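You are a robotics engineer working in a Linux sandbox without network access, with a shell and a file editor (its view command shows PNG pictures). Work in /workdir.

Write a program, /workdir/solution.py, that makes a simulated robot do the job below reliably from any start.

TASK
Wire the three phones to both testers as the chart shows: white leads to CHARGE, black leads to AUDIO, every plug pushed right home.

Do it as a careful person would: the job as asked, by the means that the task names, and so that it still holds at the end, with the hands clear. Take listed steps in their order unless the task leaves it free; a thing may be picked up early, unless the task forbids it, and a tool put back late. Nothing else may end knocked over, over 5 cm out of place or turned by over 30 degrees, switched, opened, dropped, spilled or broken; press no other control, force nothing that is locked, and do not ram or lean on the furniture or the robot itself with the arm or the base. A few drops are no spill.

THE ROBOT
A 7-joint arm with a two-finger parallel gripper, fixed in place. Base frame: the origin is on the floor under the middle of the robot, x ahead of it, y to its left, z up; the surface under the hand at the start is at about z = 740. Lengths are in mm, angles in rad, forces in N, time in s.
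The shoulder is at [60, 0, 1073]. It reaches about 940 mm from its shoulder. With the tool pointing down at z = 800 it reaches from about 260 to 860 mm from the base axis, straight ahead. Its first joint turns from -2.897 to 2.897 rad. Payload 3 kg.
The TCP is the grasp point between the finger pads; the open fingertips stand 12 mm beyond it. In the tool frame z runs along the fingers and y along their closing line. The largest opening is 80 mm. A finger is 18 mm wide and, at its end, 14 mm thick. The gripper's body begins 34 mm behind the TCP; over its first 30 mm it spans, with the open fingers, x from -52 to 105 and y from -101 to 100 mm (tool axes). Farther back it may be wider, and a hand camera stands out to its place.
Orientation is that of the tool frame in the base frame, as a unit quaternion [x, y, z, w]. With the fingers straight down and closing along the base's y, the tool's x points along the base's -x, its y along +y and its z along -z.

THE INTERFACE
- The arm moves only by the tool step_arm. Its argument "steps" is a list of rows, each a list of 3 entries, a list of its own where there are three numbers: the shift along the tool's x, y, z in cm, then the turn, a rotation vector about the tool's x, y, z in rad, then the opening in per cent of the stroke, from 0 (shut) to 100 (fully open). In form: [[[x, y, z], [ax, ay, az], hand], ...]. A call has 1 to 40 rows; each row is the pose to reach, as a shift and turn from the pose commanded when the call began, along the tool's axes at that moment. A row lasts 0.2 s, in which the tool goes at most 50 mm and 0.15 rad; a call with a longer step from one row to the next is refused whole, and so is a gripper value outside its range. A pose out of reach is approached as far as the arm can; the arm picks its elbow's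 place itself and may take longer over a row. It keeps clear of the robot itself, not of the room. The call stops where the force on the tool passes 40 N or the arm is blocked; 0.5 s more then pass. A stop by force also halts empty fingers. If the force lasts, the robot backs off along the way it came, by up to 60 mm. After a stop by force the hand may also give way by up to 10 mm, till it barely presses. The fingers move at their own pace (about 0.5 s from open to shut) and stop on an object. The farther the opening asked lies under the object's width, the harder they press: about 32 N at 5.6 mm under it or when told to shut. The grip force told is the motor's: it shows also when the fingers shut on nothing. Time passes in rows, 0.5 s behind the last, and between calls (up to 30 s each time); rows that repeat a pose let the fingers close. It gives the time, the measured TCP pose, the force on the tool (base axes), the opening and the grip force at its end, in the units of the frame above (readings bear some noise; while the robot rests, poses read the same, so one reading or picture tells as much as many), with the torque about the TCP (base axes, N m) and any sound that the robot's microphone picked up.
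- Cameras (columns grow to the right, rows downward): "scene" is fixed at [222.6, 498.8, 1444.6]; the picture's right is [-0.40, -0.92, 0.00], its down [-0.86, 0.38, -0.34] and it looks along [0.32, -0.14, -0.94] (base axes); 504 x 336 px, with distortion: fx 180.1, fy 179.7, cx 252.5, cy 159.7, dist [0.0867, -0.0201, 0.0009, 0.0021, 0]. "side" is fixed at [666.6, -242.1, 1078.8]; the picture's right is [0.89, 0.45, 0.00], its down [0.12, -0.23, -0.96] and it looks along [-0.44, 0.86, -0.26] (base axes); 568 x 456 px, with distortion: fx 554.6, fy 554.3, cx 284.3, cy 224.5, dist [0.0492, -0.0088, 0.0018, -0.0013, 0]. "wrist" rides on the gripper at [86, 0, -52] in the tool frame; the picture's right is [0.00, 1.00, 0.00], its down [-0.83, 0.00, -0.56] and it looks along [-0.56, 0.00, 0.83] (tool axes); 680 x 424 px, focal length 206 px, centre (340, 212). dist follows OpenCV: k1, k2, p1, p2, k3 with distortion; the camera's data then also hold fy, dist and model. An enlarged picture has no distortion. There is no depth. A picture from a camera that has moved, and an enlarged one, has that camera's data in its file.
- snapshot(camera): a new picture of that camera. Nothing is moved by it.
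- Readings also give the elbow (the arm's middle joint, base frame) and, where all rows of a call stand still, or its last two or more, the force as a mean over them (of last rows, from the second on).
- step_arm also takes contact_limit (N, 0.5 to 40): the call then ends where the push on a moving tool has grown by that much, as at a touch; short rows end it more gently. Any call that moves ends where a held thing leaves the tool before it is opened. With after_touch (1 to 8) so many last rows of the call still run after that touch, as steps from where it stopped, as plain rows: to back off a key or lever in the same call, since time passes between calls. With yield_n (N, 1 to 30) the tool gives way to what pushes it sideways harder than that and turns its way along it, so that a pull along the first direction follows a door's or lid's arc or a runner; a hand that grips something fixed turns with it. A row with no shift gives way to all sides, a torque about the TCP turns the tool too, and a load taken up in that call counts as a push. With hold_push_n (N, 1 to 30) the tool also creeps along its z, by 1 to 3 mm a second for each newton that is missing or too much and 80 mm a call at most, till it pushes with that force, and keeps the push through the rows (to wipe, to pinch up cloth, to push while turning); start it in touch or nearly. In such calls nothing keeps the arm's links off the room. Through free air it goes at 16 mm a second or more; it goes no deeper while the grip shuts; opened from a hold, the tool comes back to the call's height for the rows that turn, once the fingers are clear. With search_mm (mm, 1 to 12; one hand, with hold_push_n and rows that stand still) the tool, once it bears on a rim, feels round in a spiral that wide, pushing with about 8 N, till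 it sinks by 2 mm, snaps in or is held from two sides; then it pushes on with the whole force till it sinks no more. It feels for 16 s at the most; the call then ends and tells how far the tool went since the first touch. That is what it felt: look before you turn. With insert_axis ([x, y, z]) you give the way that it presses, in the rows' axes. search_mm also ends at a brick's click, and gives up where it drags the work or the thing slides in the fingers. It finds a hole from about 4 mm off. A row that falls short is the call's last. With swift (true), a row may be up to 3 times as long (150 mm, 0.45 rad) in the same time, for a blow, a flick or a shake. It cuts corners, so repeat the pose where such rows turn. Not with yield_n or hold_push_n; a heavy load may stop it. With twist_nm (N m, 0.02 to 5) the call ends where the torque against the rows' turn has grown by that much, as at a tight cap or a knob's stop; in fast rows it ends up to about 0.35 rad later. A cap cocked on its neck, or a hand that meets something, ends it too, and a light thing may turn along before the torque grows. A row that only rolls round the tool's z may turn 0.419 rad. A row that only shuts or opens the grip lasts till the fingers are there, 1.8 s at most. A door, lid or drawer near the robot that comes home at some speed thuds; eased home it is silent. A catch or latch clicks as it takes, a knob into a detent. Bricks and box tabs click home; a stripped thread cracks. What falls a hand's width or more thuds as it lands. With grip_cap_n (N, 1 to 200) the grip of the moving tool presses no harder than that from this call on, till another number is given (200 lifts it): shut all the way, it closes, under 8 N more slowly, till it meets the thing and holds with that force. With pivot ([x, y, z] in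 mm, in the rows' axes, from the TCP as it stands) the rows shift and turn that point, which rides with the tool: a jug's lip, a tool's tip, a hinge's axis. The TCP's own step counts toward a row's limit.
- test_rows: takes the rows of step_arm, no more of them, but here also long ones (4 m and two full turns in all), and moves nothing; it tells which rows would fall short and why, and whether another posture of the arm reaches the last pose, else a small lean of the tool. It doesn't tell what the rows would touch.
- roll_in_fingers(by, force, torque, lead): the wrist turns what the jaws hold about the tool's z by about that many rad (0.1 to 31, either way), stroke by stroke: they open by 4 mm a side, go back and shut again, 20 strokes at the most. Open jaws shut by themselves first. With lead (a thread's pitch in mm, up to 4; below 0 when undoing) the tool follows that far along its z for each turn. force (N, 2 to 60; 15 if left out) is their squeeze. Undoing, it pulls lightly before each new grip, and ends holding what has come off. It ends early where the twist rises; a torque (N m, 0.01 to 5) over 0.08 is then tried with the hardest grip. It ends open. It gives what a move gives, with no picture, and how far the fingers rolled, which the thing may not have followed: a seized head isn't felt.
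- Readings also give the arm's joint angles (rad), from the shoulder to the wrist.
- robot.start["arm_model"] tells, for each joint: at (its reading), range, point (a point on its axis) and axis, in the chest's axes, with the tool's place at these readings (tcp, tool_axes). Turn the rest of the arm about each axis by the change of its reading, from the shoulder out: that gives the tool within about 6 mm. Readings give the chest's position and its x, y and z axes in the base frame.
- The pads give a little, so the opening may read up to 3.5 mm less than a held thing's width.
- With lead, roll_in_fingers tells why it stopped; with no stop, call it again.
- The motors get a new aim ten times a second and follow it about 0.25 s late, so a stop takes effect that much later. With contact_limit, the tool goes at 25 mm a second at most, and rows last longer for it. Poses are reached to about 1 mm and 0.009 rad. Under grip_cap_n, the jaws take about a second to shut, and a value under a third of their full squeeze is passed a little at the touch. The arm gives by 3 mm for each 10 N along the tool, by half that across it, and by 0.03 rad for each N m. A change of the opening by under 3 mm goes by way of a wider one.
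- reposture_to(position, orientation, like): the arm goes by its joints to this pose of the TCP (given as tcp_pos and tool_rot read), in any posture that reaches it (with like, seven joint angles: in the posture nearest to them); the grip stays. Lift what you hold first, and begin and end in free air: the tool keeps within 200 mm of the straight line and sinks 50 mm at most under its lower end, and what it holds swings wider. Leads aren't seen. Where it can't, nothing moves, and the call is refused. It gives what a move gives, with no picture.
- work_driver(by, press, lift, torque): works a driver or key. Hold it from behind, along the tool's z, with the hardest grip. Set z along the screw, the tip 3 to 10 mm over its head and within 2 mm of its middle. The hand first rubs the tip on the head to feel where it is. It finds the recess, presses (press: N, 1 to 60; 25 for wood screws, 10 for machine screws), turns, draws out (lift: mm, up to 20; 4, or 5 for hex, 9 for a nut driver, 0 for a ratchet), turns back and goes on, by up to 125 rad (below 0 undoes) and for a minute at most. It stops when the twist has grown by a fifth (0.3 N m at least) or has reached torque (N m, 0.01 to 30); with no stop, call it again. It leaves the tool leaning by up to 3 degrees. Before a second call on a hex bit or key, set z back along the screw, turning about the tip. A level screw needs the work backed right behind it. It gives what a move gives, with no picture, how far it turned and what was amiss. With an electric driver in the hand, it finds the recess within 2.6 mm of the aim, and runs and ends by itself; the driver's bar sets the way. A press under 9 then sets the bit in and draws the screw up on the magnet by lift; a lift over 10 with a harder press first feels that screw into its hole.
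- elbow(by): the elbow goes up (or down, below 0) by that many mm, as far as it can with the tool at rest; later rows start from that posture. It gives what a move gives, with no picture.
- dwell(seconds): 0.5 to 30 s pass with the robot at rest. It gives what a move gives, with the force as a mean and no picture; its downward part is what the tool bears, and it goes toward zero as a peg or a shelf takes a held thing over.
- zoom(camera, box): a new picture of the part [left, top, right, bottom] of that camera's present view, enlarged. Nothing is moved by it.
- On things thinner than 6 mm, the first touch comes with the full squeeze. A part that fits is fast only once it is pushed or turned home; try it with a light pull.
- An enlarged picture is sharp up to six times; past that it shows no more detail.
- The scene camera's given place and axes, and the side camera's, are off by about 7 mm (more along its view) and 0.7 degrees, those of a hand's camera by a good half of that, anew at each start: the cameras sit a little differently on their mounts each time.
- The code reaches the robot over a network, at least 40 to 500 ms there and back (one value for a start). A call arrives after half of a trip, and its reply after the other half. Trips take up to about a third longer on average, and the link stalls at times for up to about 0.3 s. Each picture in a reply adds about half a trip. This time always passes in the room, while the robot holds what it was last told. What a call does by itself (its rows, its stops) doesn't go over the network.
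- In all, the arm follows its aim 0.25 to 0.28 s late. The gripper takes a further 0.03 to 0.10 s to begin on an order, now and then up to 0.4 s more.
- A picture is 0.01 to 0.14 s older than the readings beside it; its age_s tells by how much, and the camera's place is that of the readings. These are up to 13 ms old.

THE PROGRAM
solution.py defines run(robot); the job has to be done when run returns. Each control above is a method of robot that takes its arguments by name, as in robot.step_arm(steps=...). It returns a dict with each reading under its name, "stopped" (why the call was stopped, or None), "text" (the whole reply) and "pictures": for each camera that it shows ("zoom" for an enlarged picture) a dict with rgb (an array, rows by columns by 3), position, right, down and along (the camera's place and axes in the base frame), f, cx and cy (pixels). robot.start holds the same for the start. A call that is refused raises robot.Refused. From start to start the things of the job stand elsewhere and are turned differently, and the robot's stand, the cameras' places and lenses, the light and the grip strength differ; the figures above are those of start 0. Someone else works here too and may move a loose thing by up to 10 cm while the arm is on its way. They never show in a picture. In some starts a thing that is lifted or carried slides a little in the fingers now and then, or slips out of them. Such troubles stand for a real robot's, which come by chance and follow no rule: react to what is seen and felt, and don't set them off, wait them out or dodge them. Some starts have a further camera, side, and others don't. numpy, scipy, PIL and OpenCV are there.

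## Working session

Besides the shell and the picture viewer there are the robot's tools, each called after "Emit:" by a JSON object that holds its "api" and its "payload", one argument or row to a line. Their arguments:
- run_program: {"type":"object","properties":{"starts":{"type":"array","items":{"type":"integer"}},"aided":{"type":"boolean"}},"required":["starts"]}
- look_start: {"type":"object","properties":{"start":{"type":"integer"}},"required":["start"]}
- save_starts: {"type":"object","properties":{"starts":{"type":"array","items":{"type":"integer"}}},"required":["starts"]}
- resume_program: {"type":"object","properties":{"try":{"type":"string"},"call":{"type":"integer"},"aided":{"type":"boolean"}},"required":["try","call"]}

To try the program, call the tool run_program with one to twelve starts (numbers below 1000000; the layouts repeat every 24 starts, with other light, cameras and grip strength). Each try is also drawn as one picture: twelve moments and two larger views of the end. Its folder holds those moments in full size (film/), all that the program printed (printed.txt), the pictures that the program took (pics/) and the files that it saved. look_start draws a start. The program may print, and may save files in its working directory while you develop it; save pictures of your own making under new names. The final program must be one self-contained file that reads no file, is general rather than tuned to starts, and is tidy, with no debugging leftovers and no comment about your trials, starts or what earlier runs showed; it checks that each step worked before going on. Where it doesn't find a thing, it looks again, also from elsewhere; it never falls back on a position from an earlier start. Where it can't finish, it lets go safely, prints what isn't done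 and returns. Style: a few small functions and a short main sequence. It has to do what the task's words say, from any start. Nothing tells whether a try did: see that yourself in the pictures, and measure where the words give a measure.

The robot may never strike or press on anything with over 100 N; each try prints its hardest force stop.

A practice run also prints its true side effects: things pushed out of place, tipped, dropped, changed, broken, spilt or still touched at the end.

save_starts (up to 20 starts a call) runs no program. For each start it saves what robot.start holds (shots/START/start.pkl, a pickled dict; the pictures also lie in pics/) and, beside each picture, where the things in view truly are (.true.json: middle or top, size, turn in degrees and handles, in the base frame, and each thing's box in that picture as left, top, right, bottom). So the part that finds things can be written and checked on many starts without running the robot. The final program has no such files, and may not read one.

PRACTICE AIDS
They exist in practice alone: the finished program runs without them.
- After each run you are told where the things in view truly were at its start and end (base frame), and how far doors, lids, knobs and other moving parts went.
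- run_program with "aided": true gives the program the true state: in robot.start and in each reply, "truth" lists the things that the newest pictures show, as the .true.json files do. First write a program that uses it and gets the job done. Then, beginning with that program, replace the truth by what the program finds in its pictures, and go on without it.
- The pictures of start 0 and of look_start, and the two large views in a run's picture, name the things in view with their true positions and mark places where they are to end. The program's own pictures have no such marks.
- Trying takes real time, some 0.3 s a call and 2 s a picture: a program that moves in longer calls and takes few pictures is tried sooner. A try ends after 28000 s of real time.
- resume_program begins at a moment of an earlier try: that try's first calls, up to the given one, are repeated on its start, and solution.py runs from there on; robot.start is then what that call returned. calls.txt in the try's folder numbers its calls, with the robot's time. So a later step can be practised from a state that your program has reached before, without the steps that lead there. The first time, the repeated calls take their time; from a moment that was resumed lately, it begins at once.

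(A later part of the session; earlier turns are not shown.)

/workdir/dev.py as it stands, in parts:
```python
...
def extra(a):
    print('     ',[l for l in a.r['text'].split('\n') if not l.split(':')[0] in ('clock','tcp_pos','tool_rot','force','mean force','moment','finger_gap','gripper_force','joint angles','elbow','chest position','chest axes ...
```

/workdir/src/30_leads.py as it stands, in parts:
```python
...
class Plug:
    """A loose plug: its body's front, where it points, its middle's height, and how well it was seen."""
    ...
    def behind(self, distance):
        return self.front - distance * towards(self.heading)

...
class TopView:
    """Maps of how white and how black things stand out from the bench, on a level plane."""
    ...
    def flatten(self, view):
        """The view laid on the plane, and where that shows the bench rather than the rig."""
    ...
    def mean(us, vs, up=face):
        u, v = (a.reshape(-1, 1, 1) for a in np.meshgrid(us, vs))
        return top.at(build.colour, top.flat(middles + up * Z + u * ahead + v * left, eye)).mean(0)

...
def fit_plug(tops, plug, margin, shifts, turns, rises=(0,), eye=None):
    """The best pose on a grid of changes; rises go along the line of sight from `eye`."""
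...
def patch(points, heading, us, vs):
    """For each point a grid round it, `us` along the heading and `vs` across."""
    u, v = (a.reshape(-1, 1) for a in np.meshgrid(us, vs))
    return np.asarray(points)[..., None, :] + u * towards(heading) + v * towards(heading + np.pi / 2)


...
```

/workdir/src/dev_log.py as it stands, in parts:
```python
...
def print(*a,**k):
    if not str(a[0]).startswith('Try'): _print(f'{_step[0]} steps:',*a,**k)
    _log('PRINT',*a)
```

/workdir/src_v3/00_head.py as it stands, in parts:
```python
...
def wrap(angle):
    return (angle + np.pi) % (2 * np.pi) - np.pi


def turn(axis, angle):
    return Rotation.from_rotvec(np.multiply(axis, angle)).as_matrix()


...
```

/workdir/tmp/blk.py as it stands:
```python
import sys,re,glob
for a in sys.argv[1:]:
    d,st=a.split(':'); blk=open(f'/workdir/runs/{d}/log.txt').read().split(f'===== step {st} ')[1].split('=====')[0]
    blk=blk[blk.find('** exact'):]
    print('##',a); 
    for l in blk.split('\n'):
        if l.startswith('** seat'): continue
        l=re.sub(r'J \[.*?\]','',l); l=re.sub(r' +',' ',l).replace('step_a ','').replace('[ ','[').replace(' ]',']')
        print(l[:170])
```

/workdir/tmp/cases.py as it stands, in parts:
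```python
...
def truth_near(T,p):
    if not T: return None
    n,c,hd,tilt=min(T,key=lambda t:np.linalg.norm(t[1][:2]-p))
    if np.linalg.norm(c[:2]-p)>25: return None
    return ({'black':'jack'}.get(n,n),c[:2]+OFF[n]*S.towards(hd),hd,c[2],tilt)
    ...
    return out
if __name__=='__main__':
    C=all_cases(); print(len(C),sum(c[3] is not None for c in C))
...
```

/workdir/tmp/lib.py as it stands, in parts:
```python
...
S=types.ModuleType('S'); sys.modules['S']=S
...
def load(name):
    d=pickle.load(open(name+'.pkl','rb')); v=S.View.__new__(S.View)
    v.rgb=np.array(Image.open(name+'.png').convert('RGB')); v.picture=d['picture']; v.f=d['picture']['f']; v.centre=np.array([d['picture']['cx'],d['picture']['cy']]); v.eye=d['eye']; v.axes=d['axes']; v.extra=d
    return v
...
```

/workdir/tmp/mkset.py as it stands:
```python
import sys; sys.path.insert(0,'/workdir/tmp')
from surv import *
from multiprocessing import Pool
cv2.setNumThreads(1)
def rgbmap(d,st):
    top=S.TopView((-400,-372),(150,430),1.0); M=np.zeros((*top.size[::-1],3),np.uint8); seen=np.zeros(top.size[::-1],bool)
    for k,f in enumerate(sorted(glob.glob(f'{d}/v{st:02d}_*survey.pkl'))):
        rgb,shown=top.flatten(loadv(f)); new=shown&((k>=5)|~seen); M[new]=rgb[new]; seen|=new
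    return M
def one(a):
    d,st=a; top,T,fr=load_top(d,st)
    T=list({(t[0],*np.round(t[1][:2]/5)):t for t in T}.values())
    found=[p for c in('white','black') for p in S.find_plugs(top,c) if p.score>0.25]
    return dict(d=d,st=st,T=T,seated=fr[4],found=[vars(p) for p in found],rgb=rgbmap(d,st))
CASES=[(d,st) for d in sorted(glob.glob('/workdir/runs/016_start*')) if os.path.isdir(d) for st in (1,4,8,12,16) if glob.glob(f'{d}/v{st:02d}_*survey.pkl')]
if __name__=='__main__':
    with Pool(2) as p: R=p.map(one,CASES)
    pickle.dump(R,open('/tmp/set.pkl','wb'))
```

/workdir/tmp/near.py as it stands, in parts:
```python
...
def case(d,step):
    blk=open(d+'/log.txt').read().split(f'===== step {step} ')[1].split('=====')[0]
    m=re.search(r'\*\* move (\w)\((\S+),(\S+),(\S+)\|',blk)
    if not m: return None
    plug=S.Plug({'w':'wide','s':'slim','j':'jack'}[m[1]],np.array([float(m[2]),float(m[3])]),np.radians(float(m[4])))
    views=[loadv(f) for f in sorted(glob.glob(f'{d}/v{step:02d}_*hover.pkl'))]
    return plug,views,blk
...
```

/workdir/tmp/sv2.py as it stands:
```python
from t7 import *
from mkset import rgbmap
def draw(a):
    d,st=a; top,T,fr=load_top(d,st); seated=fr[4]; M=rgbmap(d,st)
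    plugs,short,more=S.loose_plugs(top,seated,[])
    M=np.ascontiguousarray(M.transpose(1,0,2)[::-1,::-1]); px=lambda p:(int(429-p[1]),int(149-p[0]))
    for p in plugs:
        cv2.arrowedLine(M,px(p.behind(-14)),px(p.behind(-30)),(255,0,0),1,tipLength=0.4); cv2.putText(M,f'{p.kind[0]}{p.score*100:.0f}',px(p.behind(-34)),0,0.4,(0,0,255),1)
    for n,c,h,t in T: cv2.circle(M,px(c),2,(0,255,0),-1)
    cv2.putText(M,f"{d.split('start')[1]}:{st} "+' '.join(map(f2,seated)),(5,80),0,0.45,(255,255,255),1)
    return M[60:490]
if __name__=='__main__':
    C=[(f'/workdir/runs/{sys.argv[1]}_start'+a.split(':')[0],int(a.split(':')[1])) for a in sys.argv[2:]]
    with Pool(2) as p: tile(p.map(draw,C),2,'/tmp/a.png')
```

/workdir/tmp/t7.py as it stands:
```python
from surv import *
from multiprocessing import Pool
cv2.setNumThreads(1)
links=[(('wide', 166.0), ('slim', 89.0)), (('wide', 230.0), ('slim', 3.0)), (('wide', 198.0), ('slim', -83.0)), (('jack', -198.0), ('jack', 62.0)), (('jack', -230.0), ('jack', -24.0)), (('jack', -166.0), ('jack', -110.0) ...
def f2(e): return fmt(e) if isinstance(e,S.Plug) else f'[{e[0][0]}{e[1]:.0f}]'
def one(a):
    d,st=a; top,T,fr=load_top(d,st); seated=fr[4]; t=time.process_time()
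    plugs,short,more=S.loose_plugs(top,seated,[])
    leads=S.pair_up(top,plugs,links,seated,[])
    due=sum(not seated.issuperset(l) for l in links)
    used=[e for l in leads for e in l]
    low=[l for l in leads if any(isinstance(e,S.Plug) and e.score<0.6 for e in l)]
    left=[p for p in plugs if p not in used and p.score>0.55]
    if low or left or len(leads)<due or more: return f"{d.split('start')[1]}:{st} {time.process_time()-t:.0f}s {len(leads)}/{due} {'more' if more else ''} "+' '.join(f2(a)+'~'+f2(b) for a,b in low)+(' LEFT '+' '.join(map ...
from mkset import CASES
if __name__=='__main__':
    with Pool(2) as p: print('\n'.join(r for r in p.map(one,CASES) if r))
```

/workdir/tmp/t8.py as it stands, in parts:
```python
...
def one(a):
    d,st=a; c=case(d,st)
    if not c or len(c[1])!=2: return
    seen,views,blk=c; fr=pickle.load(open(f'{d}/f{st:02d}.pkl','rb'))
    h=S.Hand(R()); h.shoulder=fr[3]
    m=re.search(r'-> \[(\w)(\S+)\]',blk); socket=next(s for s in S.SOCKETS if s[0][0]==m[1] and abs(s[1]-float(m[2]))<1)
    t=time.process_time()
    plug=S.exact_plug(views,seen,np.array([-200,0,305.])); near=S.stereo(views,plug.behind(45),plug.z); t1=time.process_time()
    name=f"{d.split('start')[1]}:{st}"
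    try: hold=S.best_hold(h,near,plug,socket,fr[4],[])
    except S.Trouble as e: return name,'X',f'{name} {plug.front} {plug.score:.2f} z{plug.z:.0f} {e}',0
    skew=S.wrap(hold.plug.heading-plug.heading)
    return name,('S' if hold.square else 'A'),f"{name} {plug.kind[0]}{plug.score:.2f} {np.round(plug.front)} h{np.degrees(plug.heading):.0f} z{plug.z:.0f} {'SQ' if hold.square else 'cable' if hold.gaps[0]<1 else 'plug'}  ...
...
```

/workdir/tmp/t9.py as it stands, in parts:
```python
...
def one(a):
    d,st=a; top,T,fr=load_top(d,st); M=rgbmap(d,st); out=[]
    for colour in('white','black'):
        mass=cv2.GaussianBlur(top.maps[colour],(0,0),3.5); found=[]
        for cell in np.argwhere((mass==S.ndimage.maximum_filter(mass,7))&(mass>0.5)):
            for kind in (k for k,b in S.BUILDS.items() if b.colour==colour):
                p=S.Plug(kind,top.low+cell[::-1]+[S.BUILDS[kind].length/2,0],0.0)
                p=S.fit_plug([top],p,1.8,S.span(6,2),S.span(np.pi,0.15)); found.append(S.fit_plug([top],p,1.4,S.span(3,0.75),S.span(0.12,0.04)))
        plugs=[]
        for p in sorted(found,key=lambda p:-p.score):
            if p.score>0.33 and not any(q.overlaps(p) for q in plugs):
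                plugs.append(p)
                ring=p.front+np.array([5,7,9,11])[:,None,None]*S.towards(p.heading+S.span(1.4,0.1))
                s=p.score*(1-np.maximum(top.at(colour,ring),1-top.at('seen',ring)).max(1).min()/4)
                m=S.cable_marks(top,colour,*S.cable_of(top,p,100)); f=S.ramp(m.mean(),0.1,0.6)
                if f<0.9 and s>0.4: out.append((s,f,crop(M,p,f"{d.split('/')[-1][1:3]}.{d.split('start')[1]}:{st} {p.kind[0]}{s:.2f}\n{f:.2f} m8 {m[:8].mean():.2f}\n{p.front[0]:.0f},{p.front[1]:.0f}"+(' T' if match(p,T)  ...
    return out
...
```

```bash
cd /workdir/tmp && sed -i 's/z (\[\\d.\]+) p/z ([-\\d.]+) p/' steps.py && python steps.py '018_start*' | cut -c1-150 | tail -n +4
```

```text
##### 018_start27 15 steps ['PRINT All twelve plugs are home.']
13 j(-47,-120,34|81)>[j-166] ODD x71 sk-0.30  !the fingers shut to 10.0 mm (10 seats)
14 j(-45,-118,30|79)>[j-166] ODD x72@z7.0 sk-0.15  S S 
##### 018_start28 26 steps ["PRINT Not done: these sockets are still empty: [('jack', -24.0)]"]
11 s(-24,272,23|100)>[s-83] x100 CABLE  
13 j(-14,-15,-41|40)>[j-24] ODD x30 
14 j(-172,-77,146|31)>[j-24] ODD x36@z11.3 
15 [w166]0.9 j(-154,-98,-58|29)>[j-24] ODD x27 (11 seats)
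16 j(-14,-15,-41|37)>[j-24] ODD x31 
17 j(-172,-77,146|31)>[j-24] ODD x36@z9.8 PLUG sk-0.15 e-12,-12 c4 !the fingers shut to 3.0 mm 
18 j(-143,-92,-19|37)>[j-24] ODD x47@z10.0 sk-0.15 e-8,-16 c10 !the fingers shut to 3.8 mm 
19 j(-167,-78,148|43)>[j-24] ODD x38@z7.7 
20 j(-172,-77,157|41)>[j-24] ODD x40@z10.7 
21 !no plug was found for the empty sock (11 seats)
22 j(-14,-16,-38|41)>[j-24] ODD x30 
23 j(-173,-76,157|40)>[j-24] ODD x39@z11.5 sk0.15 e-8,-16  !the fingers shut to 2.8 mm 
24 !no plug was found for the empty sock 
25 j(-174,-78,163|33)>[j-24] ODD x31@z7.8 
26 j(-137,-97,-26|28)>[j-24] ODD x22@z7.8 (11 seats)
##### 018_start30 16 steps ['PRINT All twelve plugs are home.']
8 j(-47,-29,23|87)>[j-24] x82 CABLE  
9 j(-59,5,37|42)>[j-24] x43@z14.3 PLUG sk0.45 e-20,8  !the fingers shut to 0.0 mm 
10 j(-39,2,66|90)>[j-24] x95 CABLE e-16,16  
16 w(-63,227,43|58)>[w198] x92 sk-0.30 e-16,16  [w166]0.9 [j-166]None [j-166]None (14 seats)
##### 018_start31 24 steps ['PRINT All twelve plugs are home.']
9 j(-27,-143,41|79)>[j-110] x90 CABLE sk-0.30  
10 j(-84,-128,71|97)>[j62] x92 CABLE sk-0.15 e-16,16  !the fingers shut to 0.0 mm 
11 j(33,-285,19|92)>[j-166] x96 CABLE  
13 j(-19,-272,-6|70)>[j-110] x93 CABLE  
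15 j(-50,-157,56|75)>[j62] x88@z7.1 sk-0.45 e-28,-4 c163 !the fingers came down on something 
16 j(-45,-184,26|68)>[j62] x97@z7.0 CABLE sk0.45 e-16,24 c1 !the fingers shut to 0.0 mm 
17 j(-20,-192,37|55)>[j-198] ODD x95@z7.0 CABLE sk-0.90 e-8,20 c38 !the fingers shut to 0.0 mm 
18 j(-18,-205,30|81)>[j-198] x92 CABLE e-4,20 c173 !the fingers came down on something 
19 j(-21,-249,11|63)>[j62] x82 CABLE sk-0.15 e-12,-24 c11 !the fingers shut to 0.1 mm 
20 j(-11,-220,19|60)>[j-198] x76@z8.5 CABLE sk-0.30 e-20,-24  
21 j(-50,-291,-13|71)>[j-198] x83 CABLE e-20,-4 c1 
22 j(-50,-292,-22|68)>[j-198] x83@z6.5 CABLE e-8,-20  
23 j(-96,-328,-37|69)>[j-198] x84 sk-0.60 c1 S S S 
##### 018_start33 16 steps ['PRINT All twelve plugs are home.']
8 s(0,277,-5|73)>[s3] x100 CABLE  
11 j(-144,-147,-37|64)>[j-198] x49 CABLE sk-0.15 e12,4 c7 
12 j(-19,-130,-17|93)>[j-110] x62 CABLE  
15 !no plug was found for the empty sock 
16 j(-197,-198,-103|49)>[j-198] ODD x70@z7.1 S S S [s3]0.9 [j-24]1.0 (12 seats)
##### 018_start35 14 steps ['PRINT All twelve plugs are home.']
9 w(11,328,17|82)>[w198] x99 CABLE  
11 j(-122,-231,-58|82)>[j-230] x67 S S 
13 s(-13,282,23|98)>[s-83] x100 sk-0.45  !the fingers shut to 0.2 mm 
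##### 018_start38 26 steps ["PRINT Not done: these sockets are still empty: [('wide', 230.0), ('jack', 62.0), ('jack', -198.0)]"]
9 j(58,-332,-34|97)>[j-198] x85 CABLE  
13 w(-94,197,60|69)>[w230] x86 sk-0.45 e-24,4  !the fingers came down on something 
14 w(-87,188,56|91)>[w230] x96 sk-0.60 e-20,8  !the fingers shut to 16.4 mm 
15 w(-89,191,52|85)>[w230] x94 PLUG sk-0.45 e-8,12 c3 !the fingers came down on something 
16 w(-75,172,38|60)>[w230] x79 e-12,12  !the fingers came down on something 
17 w(-70,164,38|52)>[w230] x74 e-12,12  !the fingers came down on something 
18 w(-70,165,48|61)>[w230] x69 e-12,8 c2 !the fingers came down on something 
19 w(-66,160,41|66)>[w230] x76 PLUG sk0.15 e-16,8  !the fingers came down on something 
20 w(-63,158,41|67)>[w230] x80 e-16,12  !the fingers came down on something 
21 w(-56,152,34|71)>[w230] x75 e-20,8  !the fingers came down on something 
22 w(-49,147,37|69)>[w230] x51 e-16,8  !the fingers came down on something 
23 w(-28,136,26|57)>[w230] x72 CABLE sk-0.15 e-4,24  !the fingers came down on something 
24 w(-58,150,71|100)>[w230] x97 sk-0.30 e-4,4 c108 !the fingers came down on something 
25 w(-30,142,41|46)>[w230] x60 sk-0.30 e-20,8 c3 !the fingers came down on something 
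26 w(-15,120,17|65)>[w230] x44@z10.0 CABLE sk0.15 e-4,24  !the fingers shut to 0.2 mm 
##### 018_start39 12 steps ['PRINT All twelve plugs are home.']
6 w(-35,242,43|79)>[w198] x100 sk-0.60 e-8,-8  STOP STOP 
11 j(-78,-43,-64|36)>[j-198] ODD x53@z6.9 sk-0.60 e40,-12 c19 S S 
12 j(-89,-50,-107|62)>[j62] ODD x64@z7.8 e-8,16  S S (12 seats)
##### 018_start40 13 steps ['PRINT All twelve plugs are home.']
12 POP EXTRA [w230]None [w230]None [w230]None w(-101,68,-52|85)>[w230] x71 sk-0.60 e-12,12 c3 S (13 seats)
##### 018_start41 16 steps ['PRINT All twelve plugs are home.']
9 w(-101,143,-2|96)>[w198] x100 CABLE sk-0.90 e-12,12  
10 w(-117,128,15|90)>[w198] x93 sk-0.60 e4,16 c31 !the fingers came down on something 
13 w(-119,96,-9|93)>[w166] x99 sk-0.60 e4,12  !the fingers shut to 20.6 mm 
14 w(-123,96,-34|75)>[w166] x87 CABLE  
##### 018_start42 17 steps ['PRINT All twelve plugs are home.']
4 j(-129,-235,-9|79)>[j62] x90 S S 
8 j(-50,-12,-11|83)>[j-24] x67 CABLE e-4,-4  
9 j(-65,-32,-17|83)>[j-24] x67 CABLE e0,4  
10 j(-77,-59,-34|52)>[j-24] x57@z13.4 PLUG sk0.30  
11 j(-70,-22,-13|70)>[j-24] x59@z17.2 PLUG  
12 j(-85,-53,-34|54)>[j-24] x70@z11.9 e0,4  S S 
13 j(-79,-128,6|71)>[j-166] x69 CABLE sk-0.15 e-16,-24 c3 
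17 s(0,285,6|93)>[s-83] x100 sk-0.30  S [w230]0.9 [s-83]0.9 (12 seats)
```

```bash
cd /workdir/tmp && python sv2.py 018 28:12 28:13 38:12 38:13 38:16 38:22
```

```text
(no output)
```

View /tmp/a.png

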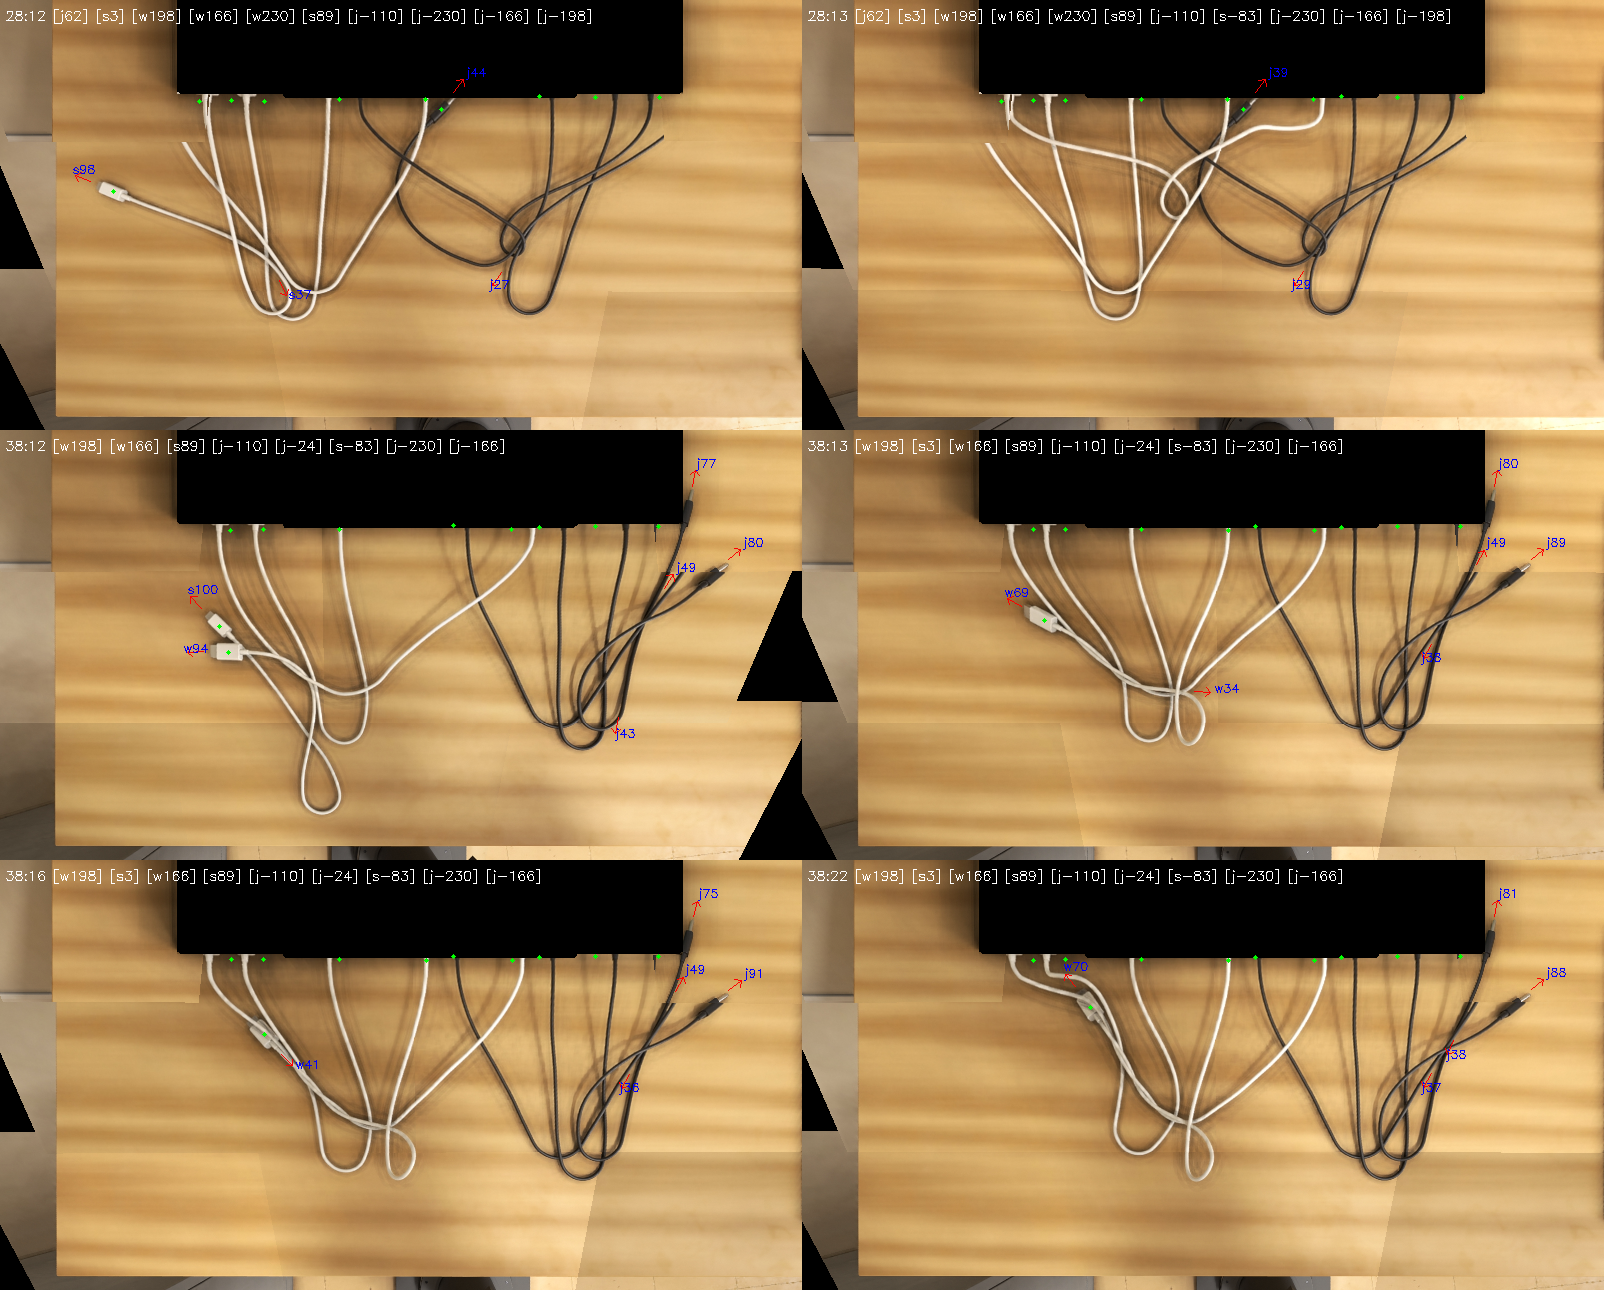

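```bash
cd /workdir/tmp && python blk.py 018_start38:13 018_start38:14 018_start38:16 018_start38:20 | awk '/^##/{n=0} n++<10' && python near.py /tmp/a.png 018_start38:13 018_start38:16 018_start38:20 018_start28:13 && python steps.py 018_start28:1-8 | cut -c1-100
```

```text
## 018_start38:13
** exact 0.8s w(-95,196,62|86) [-95.2 196.5] z 2.8 p 0 TRUE wide front [-106.9 176.5] z7.0 h-118 tilt90
** hold 0.3s SQUARE [-102. 184. 14.] h36 lean 0.0 skew -0.45 w26.5 entry [-24. 4.] clutter 0
410 t696 n7 pos [-127.1 188.2 67.5] h36 F [-0.2 0.6 0.8] gap 0.0 
411 t700 n11 contact=8 pos [-102. 183.7 24.2] h36 F [0.1 -0.8 -0.4] gap 0.0 
412 t701 n3 pos [-101.3 184.5 23.9] h36 F [-0.1 -0.3 -0.1] gap 32.9 
413 t703 n6 contact=3 pos [-100.8 184. 20.2] h36 F [-0.3 0.1 0.] gap 32.9 touch 
!! pinch: the fingers came down on something
PRINT Trying again: the fingers came down on something
414 t704 n2 pos [-101.5 184.2 36.9] h36 F [-0.1 -0.3 0.1] gap 32.9 
## 018_start38:14
** exact 0.9s w(-88,189,58|96) [-88.2 188.9] z 2.0 p 0 TRUE wide front [-101.2 169.1] z4.0 h-122 tilt88
** hold 0.5s SQUARE [-96. 177. 14.] h24 lean 0.0 skew -0.60 w31.7 entry [-20. 8.] clutter 0
431 t734 n5 pos [-115. 184. 65.5] h24 F [0.6 -0.2 -0.9] gap 0.1 
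432 t738 n10 contact=8 pos [-94.8 176.7 23.2] h24 F [0.4 0.1 0.] gap 0.1 
433 t739 n3 pos [-94.8 176.7 23.2] h24 F [0.1 -0. -0.1] gap 39.2 
434 t741 n6 contact=3 pos [-95.5 176.4 13.4] h24 F [0.1 0.1 -1.2] gap 39.2 
435 t742 n1 pos [-95.5 176.4 13.5] h24 F [-0.2 0.1 0.] gap 39.2 
436 t748 n5 pos [-95.5 176.4 13.4] h24 F [-0.2 0.1 -0.1] gap 16.4 
!! pinch: the fingers shut to 16.4 mm
## 018_start38:16
** exact 0.8s w(-76,173,42|79) [-75.9 172.8] z 3.5 p 0 TRUE wide front [-93.8 157.] z5.0 h-138 tilt84
** hold 0.2s SQUARE [-86. 163. 14.] h42 lean 0.0 skew 0.00 w16.0 entry [-12. 12.] clutter 0
477 t819 n7 pos [-97.9 175.5 65.1] h42 F [-0.1 -1.4 0.5] gap 0.0 
478 t822 n10 contact=8 pos [-85.9 164.1 23.8] h42 F [-1.1 -0.1 0.1] gap 0.0 
479 t824 n3 pos [-85.6 164. 24.1] h42 F [-0.3 0.4 0.] gap 23.2 
480 t825 n3 pos [-86.1 163.2 22.8] h42 F [-0.1 0.6 0.2] gap 23.2 
481 t827 n6 contact=3 pos [-86.1 163.4 20.4] h42 F [0.2 0.6 0.1] gap 23.2 touch 
!! pinch: the fingers came down on something
PRINT Trying again: the fingers came down on something
## 018_start38:20
** exact 0.9s w(-63,158,41|80) [-63.3 157.7] z 5.0 p 0 TRUE wide front [-81.1 142.9] z6.0 h-138 tilt80
** hold 0.4s SQUARE [-74. 149. 14.] h41 lean 0.0 skew 0.00 w16.0 entry [-16. 12.] clutter 0
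566 t980 n7 pos [-91.8 161.5 64.5] h41 F [-0.2 0.9 1.] gap 0.0 
567 t983 n10 contact=8 pos [-73. 147.8 23.9] h41 F [-0. -0.6 1.] gap 0.0 
568 t985 n3 pos [-73.2 148.1 24.] h41 F [-0.6 0.7 0.3] gap 22.9 
569 t986 n6 contact=3 pos [-73.6 148.2 20.3] h41 F [-0.7 0.7 0.7] gap 22.9 touch 
!! pinch: the fingers came down on something
PRINT Trying again: the fingers came down on something
570 t987 n2 pos [-73.8 147.1 35.6] h41 F [-0.6 -0.3 0.2] gap 23.0 
##### 018_start28 26 steps ["PRINT Not done: these sockets are still empty: [('jack', -24.0)]"]
1 w(-77,70,4|97)>[w230] x100 
2 s(-72,23,-30|100)>[s3] x100 
3 w(-31,156,-22|100)>[w166] x100 sk0.30  S 
4 s(-44,115,-17|100)>[s89] x100 S 
5 j(-63,-135,11|83)>[j-166] x95 
6 j(-69,-94,9|93)>[j-110] x94 
7 j(-90,-225,-9|80)>[j-198] x93 
8 j(-97,-268,-9|77)>[j62] x96 
```

View /tmp/a.png

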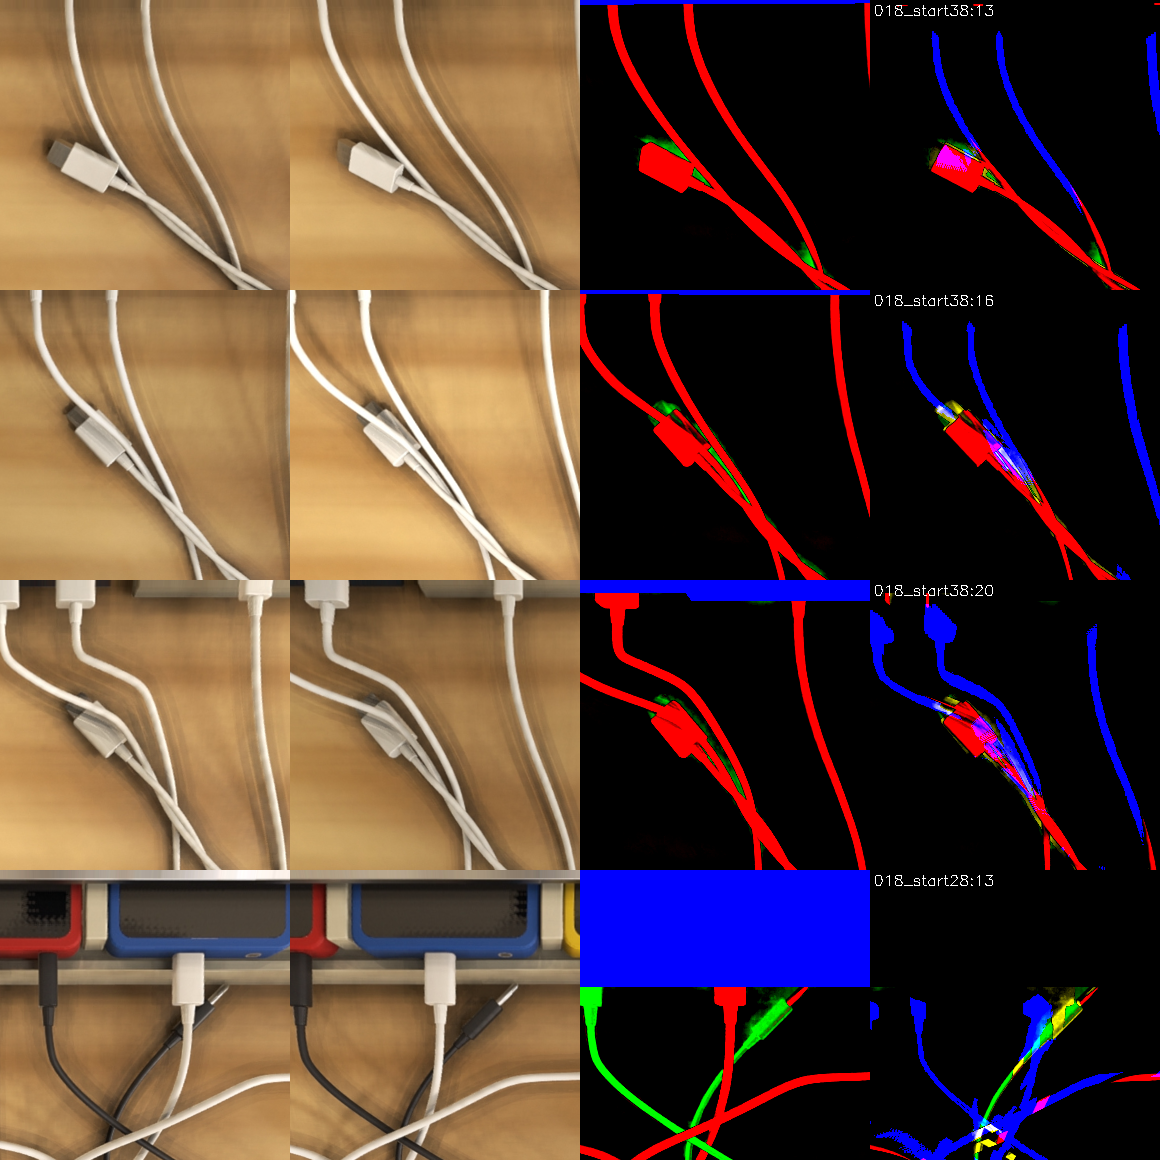

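```bash
cd /workdir/tmp && cat > t10.py <<'E'
from cases import *
from multiprocessing import Pool
cv2.setNumThreads(1)
def ratios(top,view):
    rgb,shown=top.flatten(view); skip=round(3/top.cell)
    nearest=S.ndimage.distance_transform_edt(~shown[::skip,::skip],return_distances=False,return_indices=True)
    mirrored=[np.clip(2*n-i,0,len(i.swapaxes(0,k))-1) for k,(n,i) in enumerate(zip(nearest,np.indices(nearest.shape[1:])))]
    ground=cv2.resize(cv2.medianBlur(rgb[::skip,::skip][tuple(mirrored)],21),top.size)
    return rgb,ground,shown
def one(a):
    d,st=a; c=case(d,st)
    if not c or len(c[1])!=2: return
    seen,views,blk=c
    T=(views[0].extra['truth'] or [])+(views[1].extra['truth'] or [])
    t=truth_near(T,seen.behind(10)); top=S.TopView(seen.front-100,seen.front+100,0.5)
    y=float(blk.split('\n')[0].split()[-1])
    return dict(name=f"{d.split('/')[-1][1:3]}.{d.split('start')[1]}:{st}",seen=vars(seen),y=y,t=t,eyes=[v.eye for v in views],data=[ratios(top,v) for v in views])
if __name__=='__main__':
    C=[(d,st) for d in sorted(glob.glob('/workdir/runs/01[678]_start*')) if os.path.isdir(d) for st in range(1,27) if os.path.exists(f'{d}/f{st:02d}.pkl')]
    with Pool(2) as p: R=[r for r in p.map(one,C) if r]
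    pickle.dump(R,open('/tmp/hover.pkl','wb')); print(len(R))
    H=np.zeros((2,60,60))
    for r in R:
        t=r['t']
        if t and t[0]=='jack' and t[3]<4.6:
            for rgb,g,sh in r['data']:
                q=(rgb+4.0)/(g+4.0); low=r['seen']['front']-100
                for k,vs in enumerate((np.arange(-1.5,1.6,0.5),np.r_[-9:-5.9:0.5,6:9.1:0.5])):
                    c=((S.patch(t[1],t[2],np.arange(-18,-3.),vs)-low)/0.5).astype(int); v=q[c[:,1],c[:,0]]
                    H[k]+=np.histogram2d(v[:,0],v[:,2]/v[:,0],bins=60,range=((0,1.2),(0.5,3.5)))[0]
    im=np.dstack([np.sqrt(H[0]/H[0].max()),(H[1]/H[1].max())**0.3,0*H[0]]); im=cv2.resize(np.uint8(255*im),None,fx=10,fy=10,interpolation=0)
    for x in (1,1.5,2,2.5,3): cv2.putText(im,str(x),(int((x-0.5)*200),595),0,0.4,(255,255,255),1); cv2.line(im,(int((x-0.5)*200),0),(int((x-0.5)*200),580),(70,70,120),1)
    for y in (0.2,0.4,0.6,0.8,1): cv2.putText(im,str(y),(2,int(y*500)),0,0.4,(255,255,255),1); cv2.line(im,(30,int(y*500)),(600,int(y*500)),(70,70,120),1)
    Image.fromarray(im).save('/tmp/a.png')
E
time python t10.py
```

```text
495
real	0m25.065s
user	0m24.924s
sys	0m13.329s
```

View /tmp/a.png

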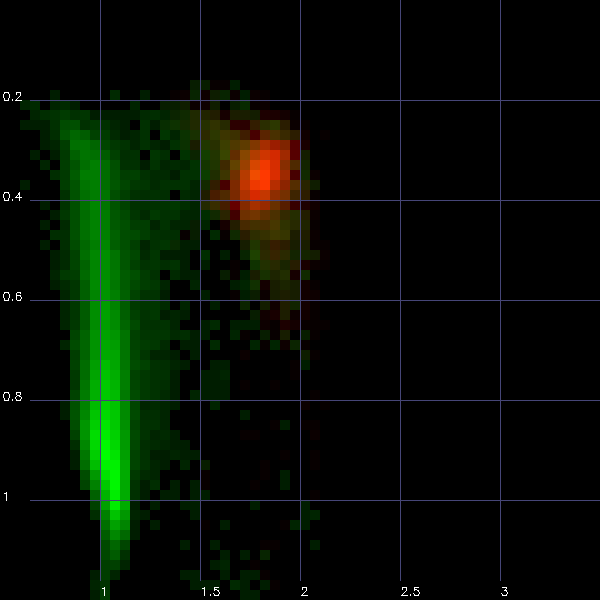

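```bash
cd /workdir/tmp && cat > t11.py <<'E'
from cases import *
from multiprocessing import Pool
cv2.setNumThreads(1)
ramp=S.ramp
R=[r for r in pickle.load(open('/tmp/hover.pkl','rb')) if r['seen']['kind']=='jack']
V={'old':lambda r,b:ramp(r/np.sqrt(b/r),0.54,0.3),
   'gate':lambda r,b:ramp(r/np.sqrt(b/r),0.54,0.3)*ramp(b/r,1.05,1.3),
   'wide':lambda r,b:ramp(r/np.sqrt(b/r),0.6,0.36)*ramp(b/r,1.1,1.4)}
def one(a):
    r,name=R[a[0]],a[1]; seen=S.Plug(**r['seen']); tops=[]
    for (rgb,g,sh),eye in zip(r['data'],r['eyes']):
        t=S.TopView(seen.front-100,seen.front+100,0.5); q=(rgb+4.0)/(g+4.0)
        t.maps['black']=np.float32(V[name](q[...,0],q[...,2])*sh); t.maps['eye'][:]=eye; tops.append(t)
    between=sum(r['eyes'])/2; sp=S.span
    fit=S.fit_plug(tops,seen,1.6,sp(6,1.5),sp(0.18,0.06),range(0,36,5),eye=np.array([-200,r['y'],305.]))
    best=S.fit_plug(tops,fit,0.9,sp(1.5,0.5),sp(0.06,0.03),sp(3,1.5),between)
    fine=S.fit_plug(tops,best,0.4,sp(0.6,0.3),sp(0.03,0.015),sp(1.4,0.7),between)
    each=[S.fit_plug([t],best,0.9,[0],[0]).score for t in tops]
    t=r['t']; ok=t and t[0]=='jack' and np.linalg.norm(t[1]-fine.front)<8 and abs(S.wrap(t[2]-fine.heading))<0.3
    e=np.r_[S.turn(S.Z,-t[2])[:2,:2]@(fine.front-t[1]),np.degrees(S.wrap(fine.heading-t[2])),fine.z-t[3]] if ok else None
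    return r['name'],best.score,max(each),e,t is not None
if __name__=='__main__':
  for name in sys.argv[1:]:
    with Pool(2) as p: O=p.map(one,[(k,name) for k in range(len(R))])
    T=[o for o in O if o[3] is not None]; E=np.array([o[3] for o in T]); F=[o for o in O if o[3] is None]
    print(name,len(T),'err mean',E.mean(0),'sd',E.std(0),'score pct',np.percentile([o[1] for o in T],[0,2,5,10,25,50]),'max pct',np.percentile([o[2] for o in T],[0,2,5,10]))
    print('  low true',' '.join(f'{o[0]}|{o[1]*100:.0f}/{o[2]*100:.0f}' for o in sorted(T,key=lambda o:o[1])[:9]))
    print('  unmatched<.75',' '.join(f'{o[0]}{"*"*o[4]}|{o[1]*100:.0f}/{o[2]*100:.0f}' for o in sorted(F,key=lambda o:o[1]) if o[1]<0.75 and name!='old'))
E
time python t11.py old gate wide | cut -c1-900
```

```text
old 138 err mean [0.01 0.26 0.05 0.6 ] sd [0.58 0.49 1.41 1.29] score pct [0.31 0.4  0.57 0.66 0.77 0.86] max pct [0.46 0.55 0.71 0.74]
  low true 18.28:16|31/46 18.28:13|32/49 18.28:22|34/57 18.30:9|42/73 17.12:8|47/69 16.3:7|48/49 18.39:11|55/73 18.42:11|57/60 18.42:10|58/72
  unmatched<.75 
gate 138 err mean [-0.04  0.21  0.13  0.41] sd [0.52 0.5  1.33 1.2 ] score pct [0.34 0.39 0.57 0.67 0.81 0.91] max pct [0.55 0.61 0.72 0.77]
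  low true 18.28:16|34/55 18.28:13|35/56 18.28:22|38/62 18.30:9|40/71 18.42:11|51/65 17.12:8|51/65 18.42:10|54/73 16.3:7|57/61 18.33:12|61/74
  unmatched<.75 16.6:14|12/24 16.6:9|13/22 17.12:16|16/31 16.6:15|16/27 16.6:11|17/18 16.6:12|18/26 16.3:11*|19/26 18.38:11*|20/25 18.27:11|20/25 18.28:15|21/26 16.6:10|23/26 16.6:13|24/35 16.6:16|24/35 18.28:26|24/26 18.28:25|27/28 16.3:12|28/28 18.27:12|30/38 18.28:17|33/36 18.28:14|36/40 18.28:20|39/47 18.28:19|39/40 16.3:14|39/49 18.28:23|40/48 16.3:10|42/44 18.28:18|44/58 16.5:20|48/96 18.33:11|51/59 18.30:6|53/65 18.38:10|55/61 17.8:14|56/66 18.27:3|58/73 16.7:17|60/72 16.10:14|63/81 17.5:13|64/90 16.6:6|67/92 18.39:2|69/70 18.30:5|71/97 18.42:3|71/78 18.33:16|72/89 18.35:11|72/89 17.12:17*|74/75 16.1:15|74/83 16.9:6|74/83 17.1:9|74/88 16.9:4|75/84 17.1:8|75/91
wide 138 err mean [-0.03  0.2   0.38  0.48] sd [0.57 0.55 1.34 1.12] score pct [0.43 0.47 0.63 0.67 0.83 0.89] max pct [0.58 0.68 0.76 0.8 ]
  low true 18.30:9|43/80 18.28:16|44/68 18.28:22|47/78 18.28:13|47/78 18.42:11|51/58 16.3:7|58/65 18.42:10|59/81 18.39:11|64/69 18.39:12|64/80
  unmatched<.75 16.6:14|12/24 16.6:9|13/23 16.6:11|17/20 17.12:16|17/34 16.6:15|18/31 16.6:16|18/18 16.6:12|18/29 18.28:15|19/22 18.38:11*|20/23 16.3:11*|20/27 16.6:10|21/23 18.28:26|21/22 18.27:11|23/27 16.6:13|24/37 18.27:12|30/38 18.28:25|31/31 16.3:12|34/37 16.3:14|39/42 16.3:10|39/40 18.28:14|40/46 18.28:17|41/46 18.28:20|42/50 18.28:19|46/54 18.28:23|46/58 18.28:18|46/59 16.5:20|50/99 18.30:6|55/72 18.38:10|59/63 17.8:14|60/71 18.33:11|61/69 16.7:17|63/71 18.27:3|65/83 16.10:14|68/86 18.30:5|68/96 17.5:13|69/94 16.6:6|69/83 18.41:4|72/80 16.9:6|72/78 17.5:11|73/94 17.1:9|74/82 16.5:12|75/91
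real	1m5.625s
user	2m0.820s
sys	0m2.282s
```

```bash
cd /workdir/tmp && python sv2.py 018 31:9 31:10 31:13 31:15 31:17 31:20 42:8 42:10
```

```text
(no output)
```

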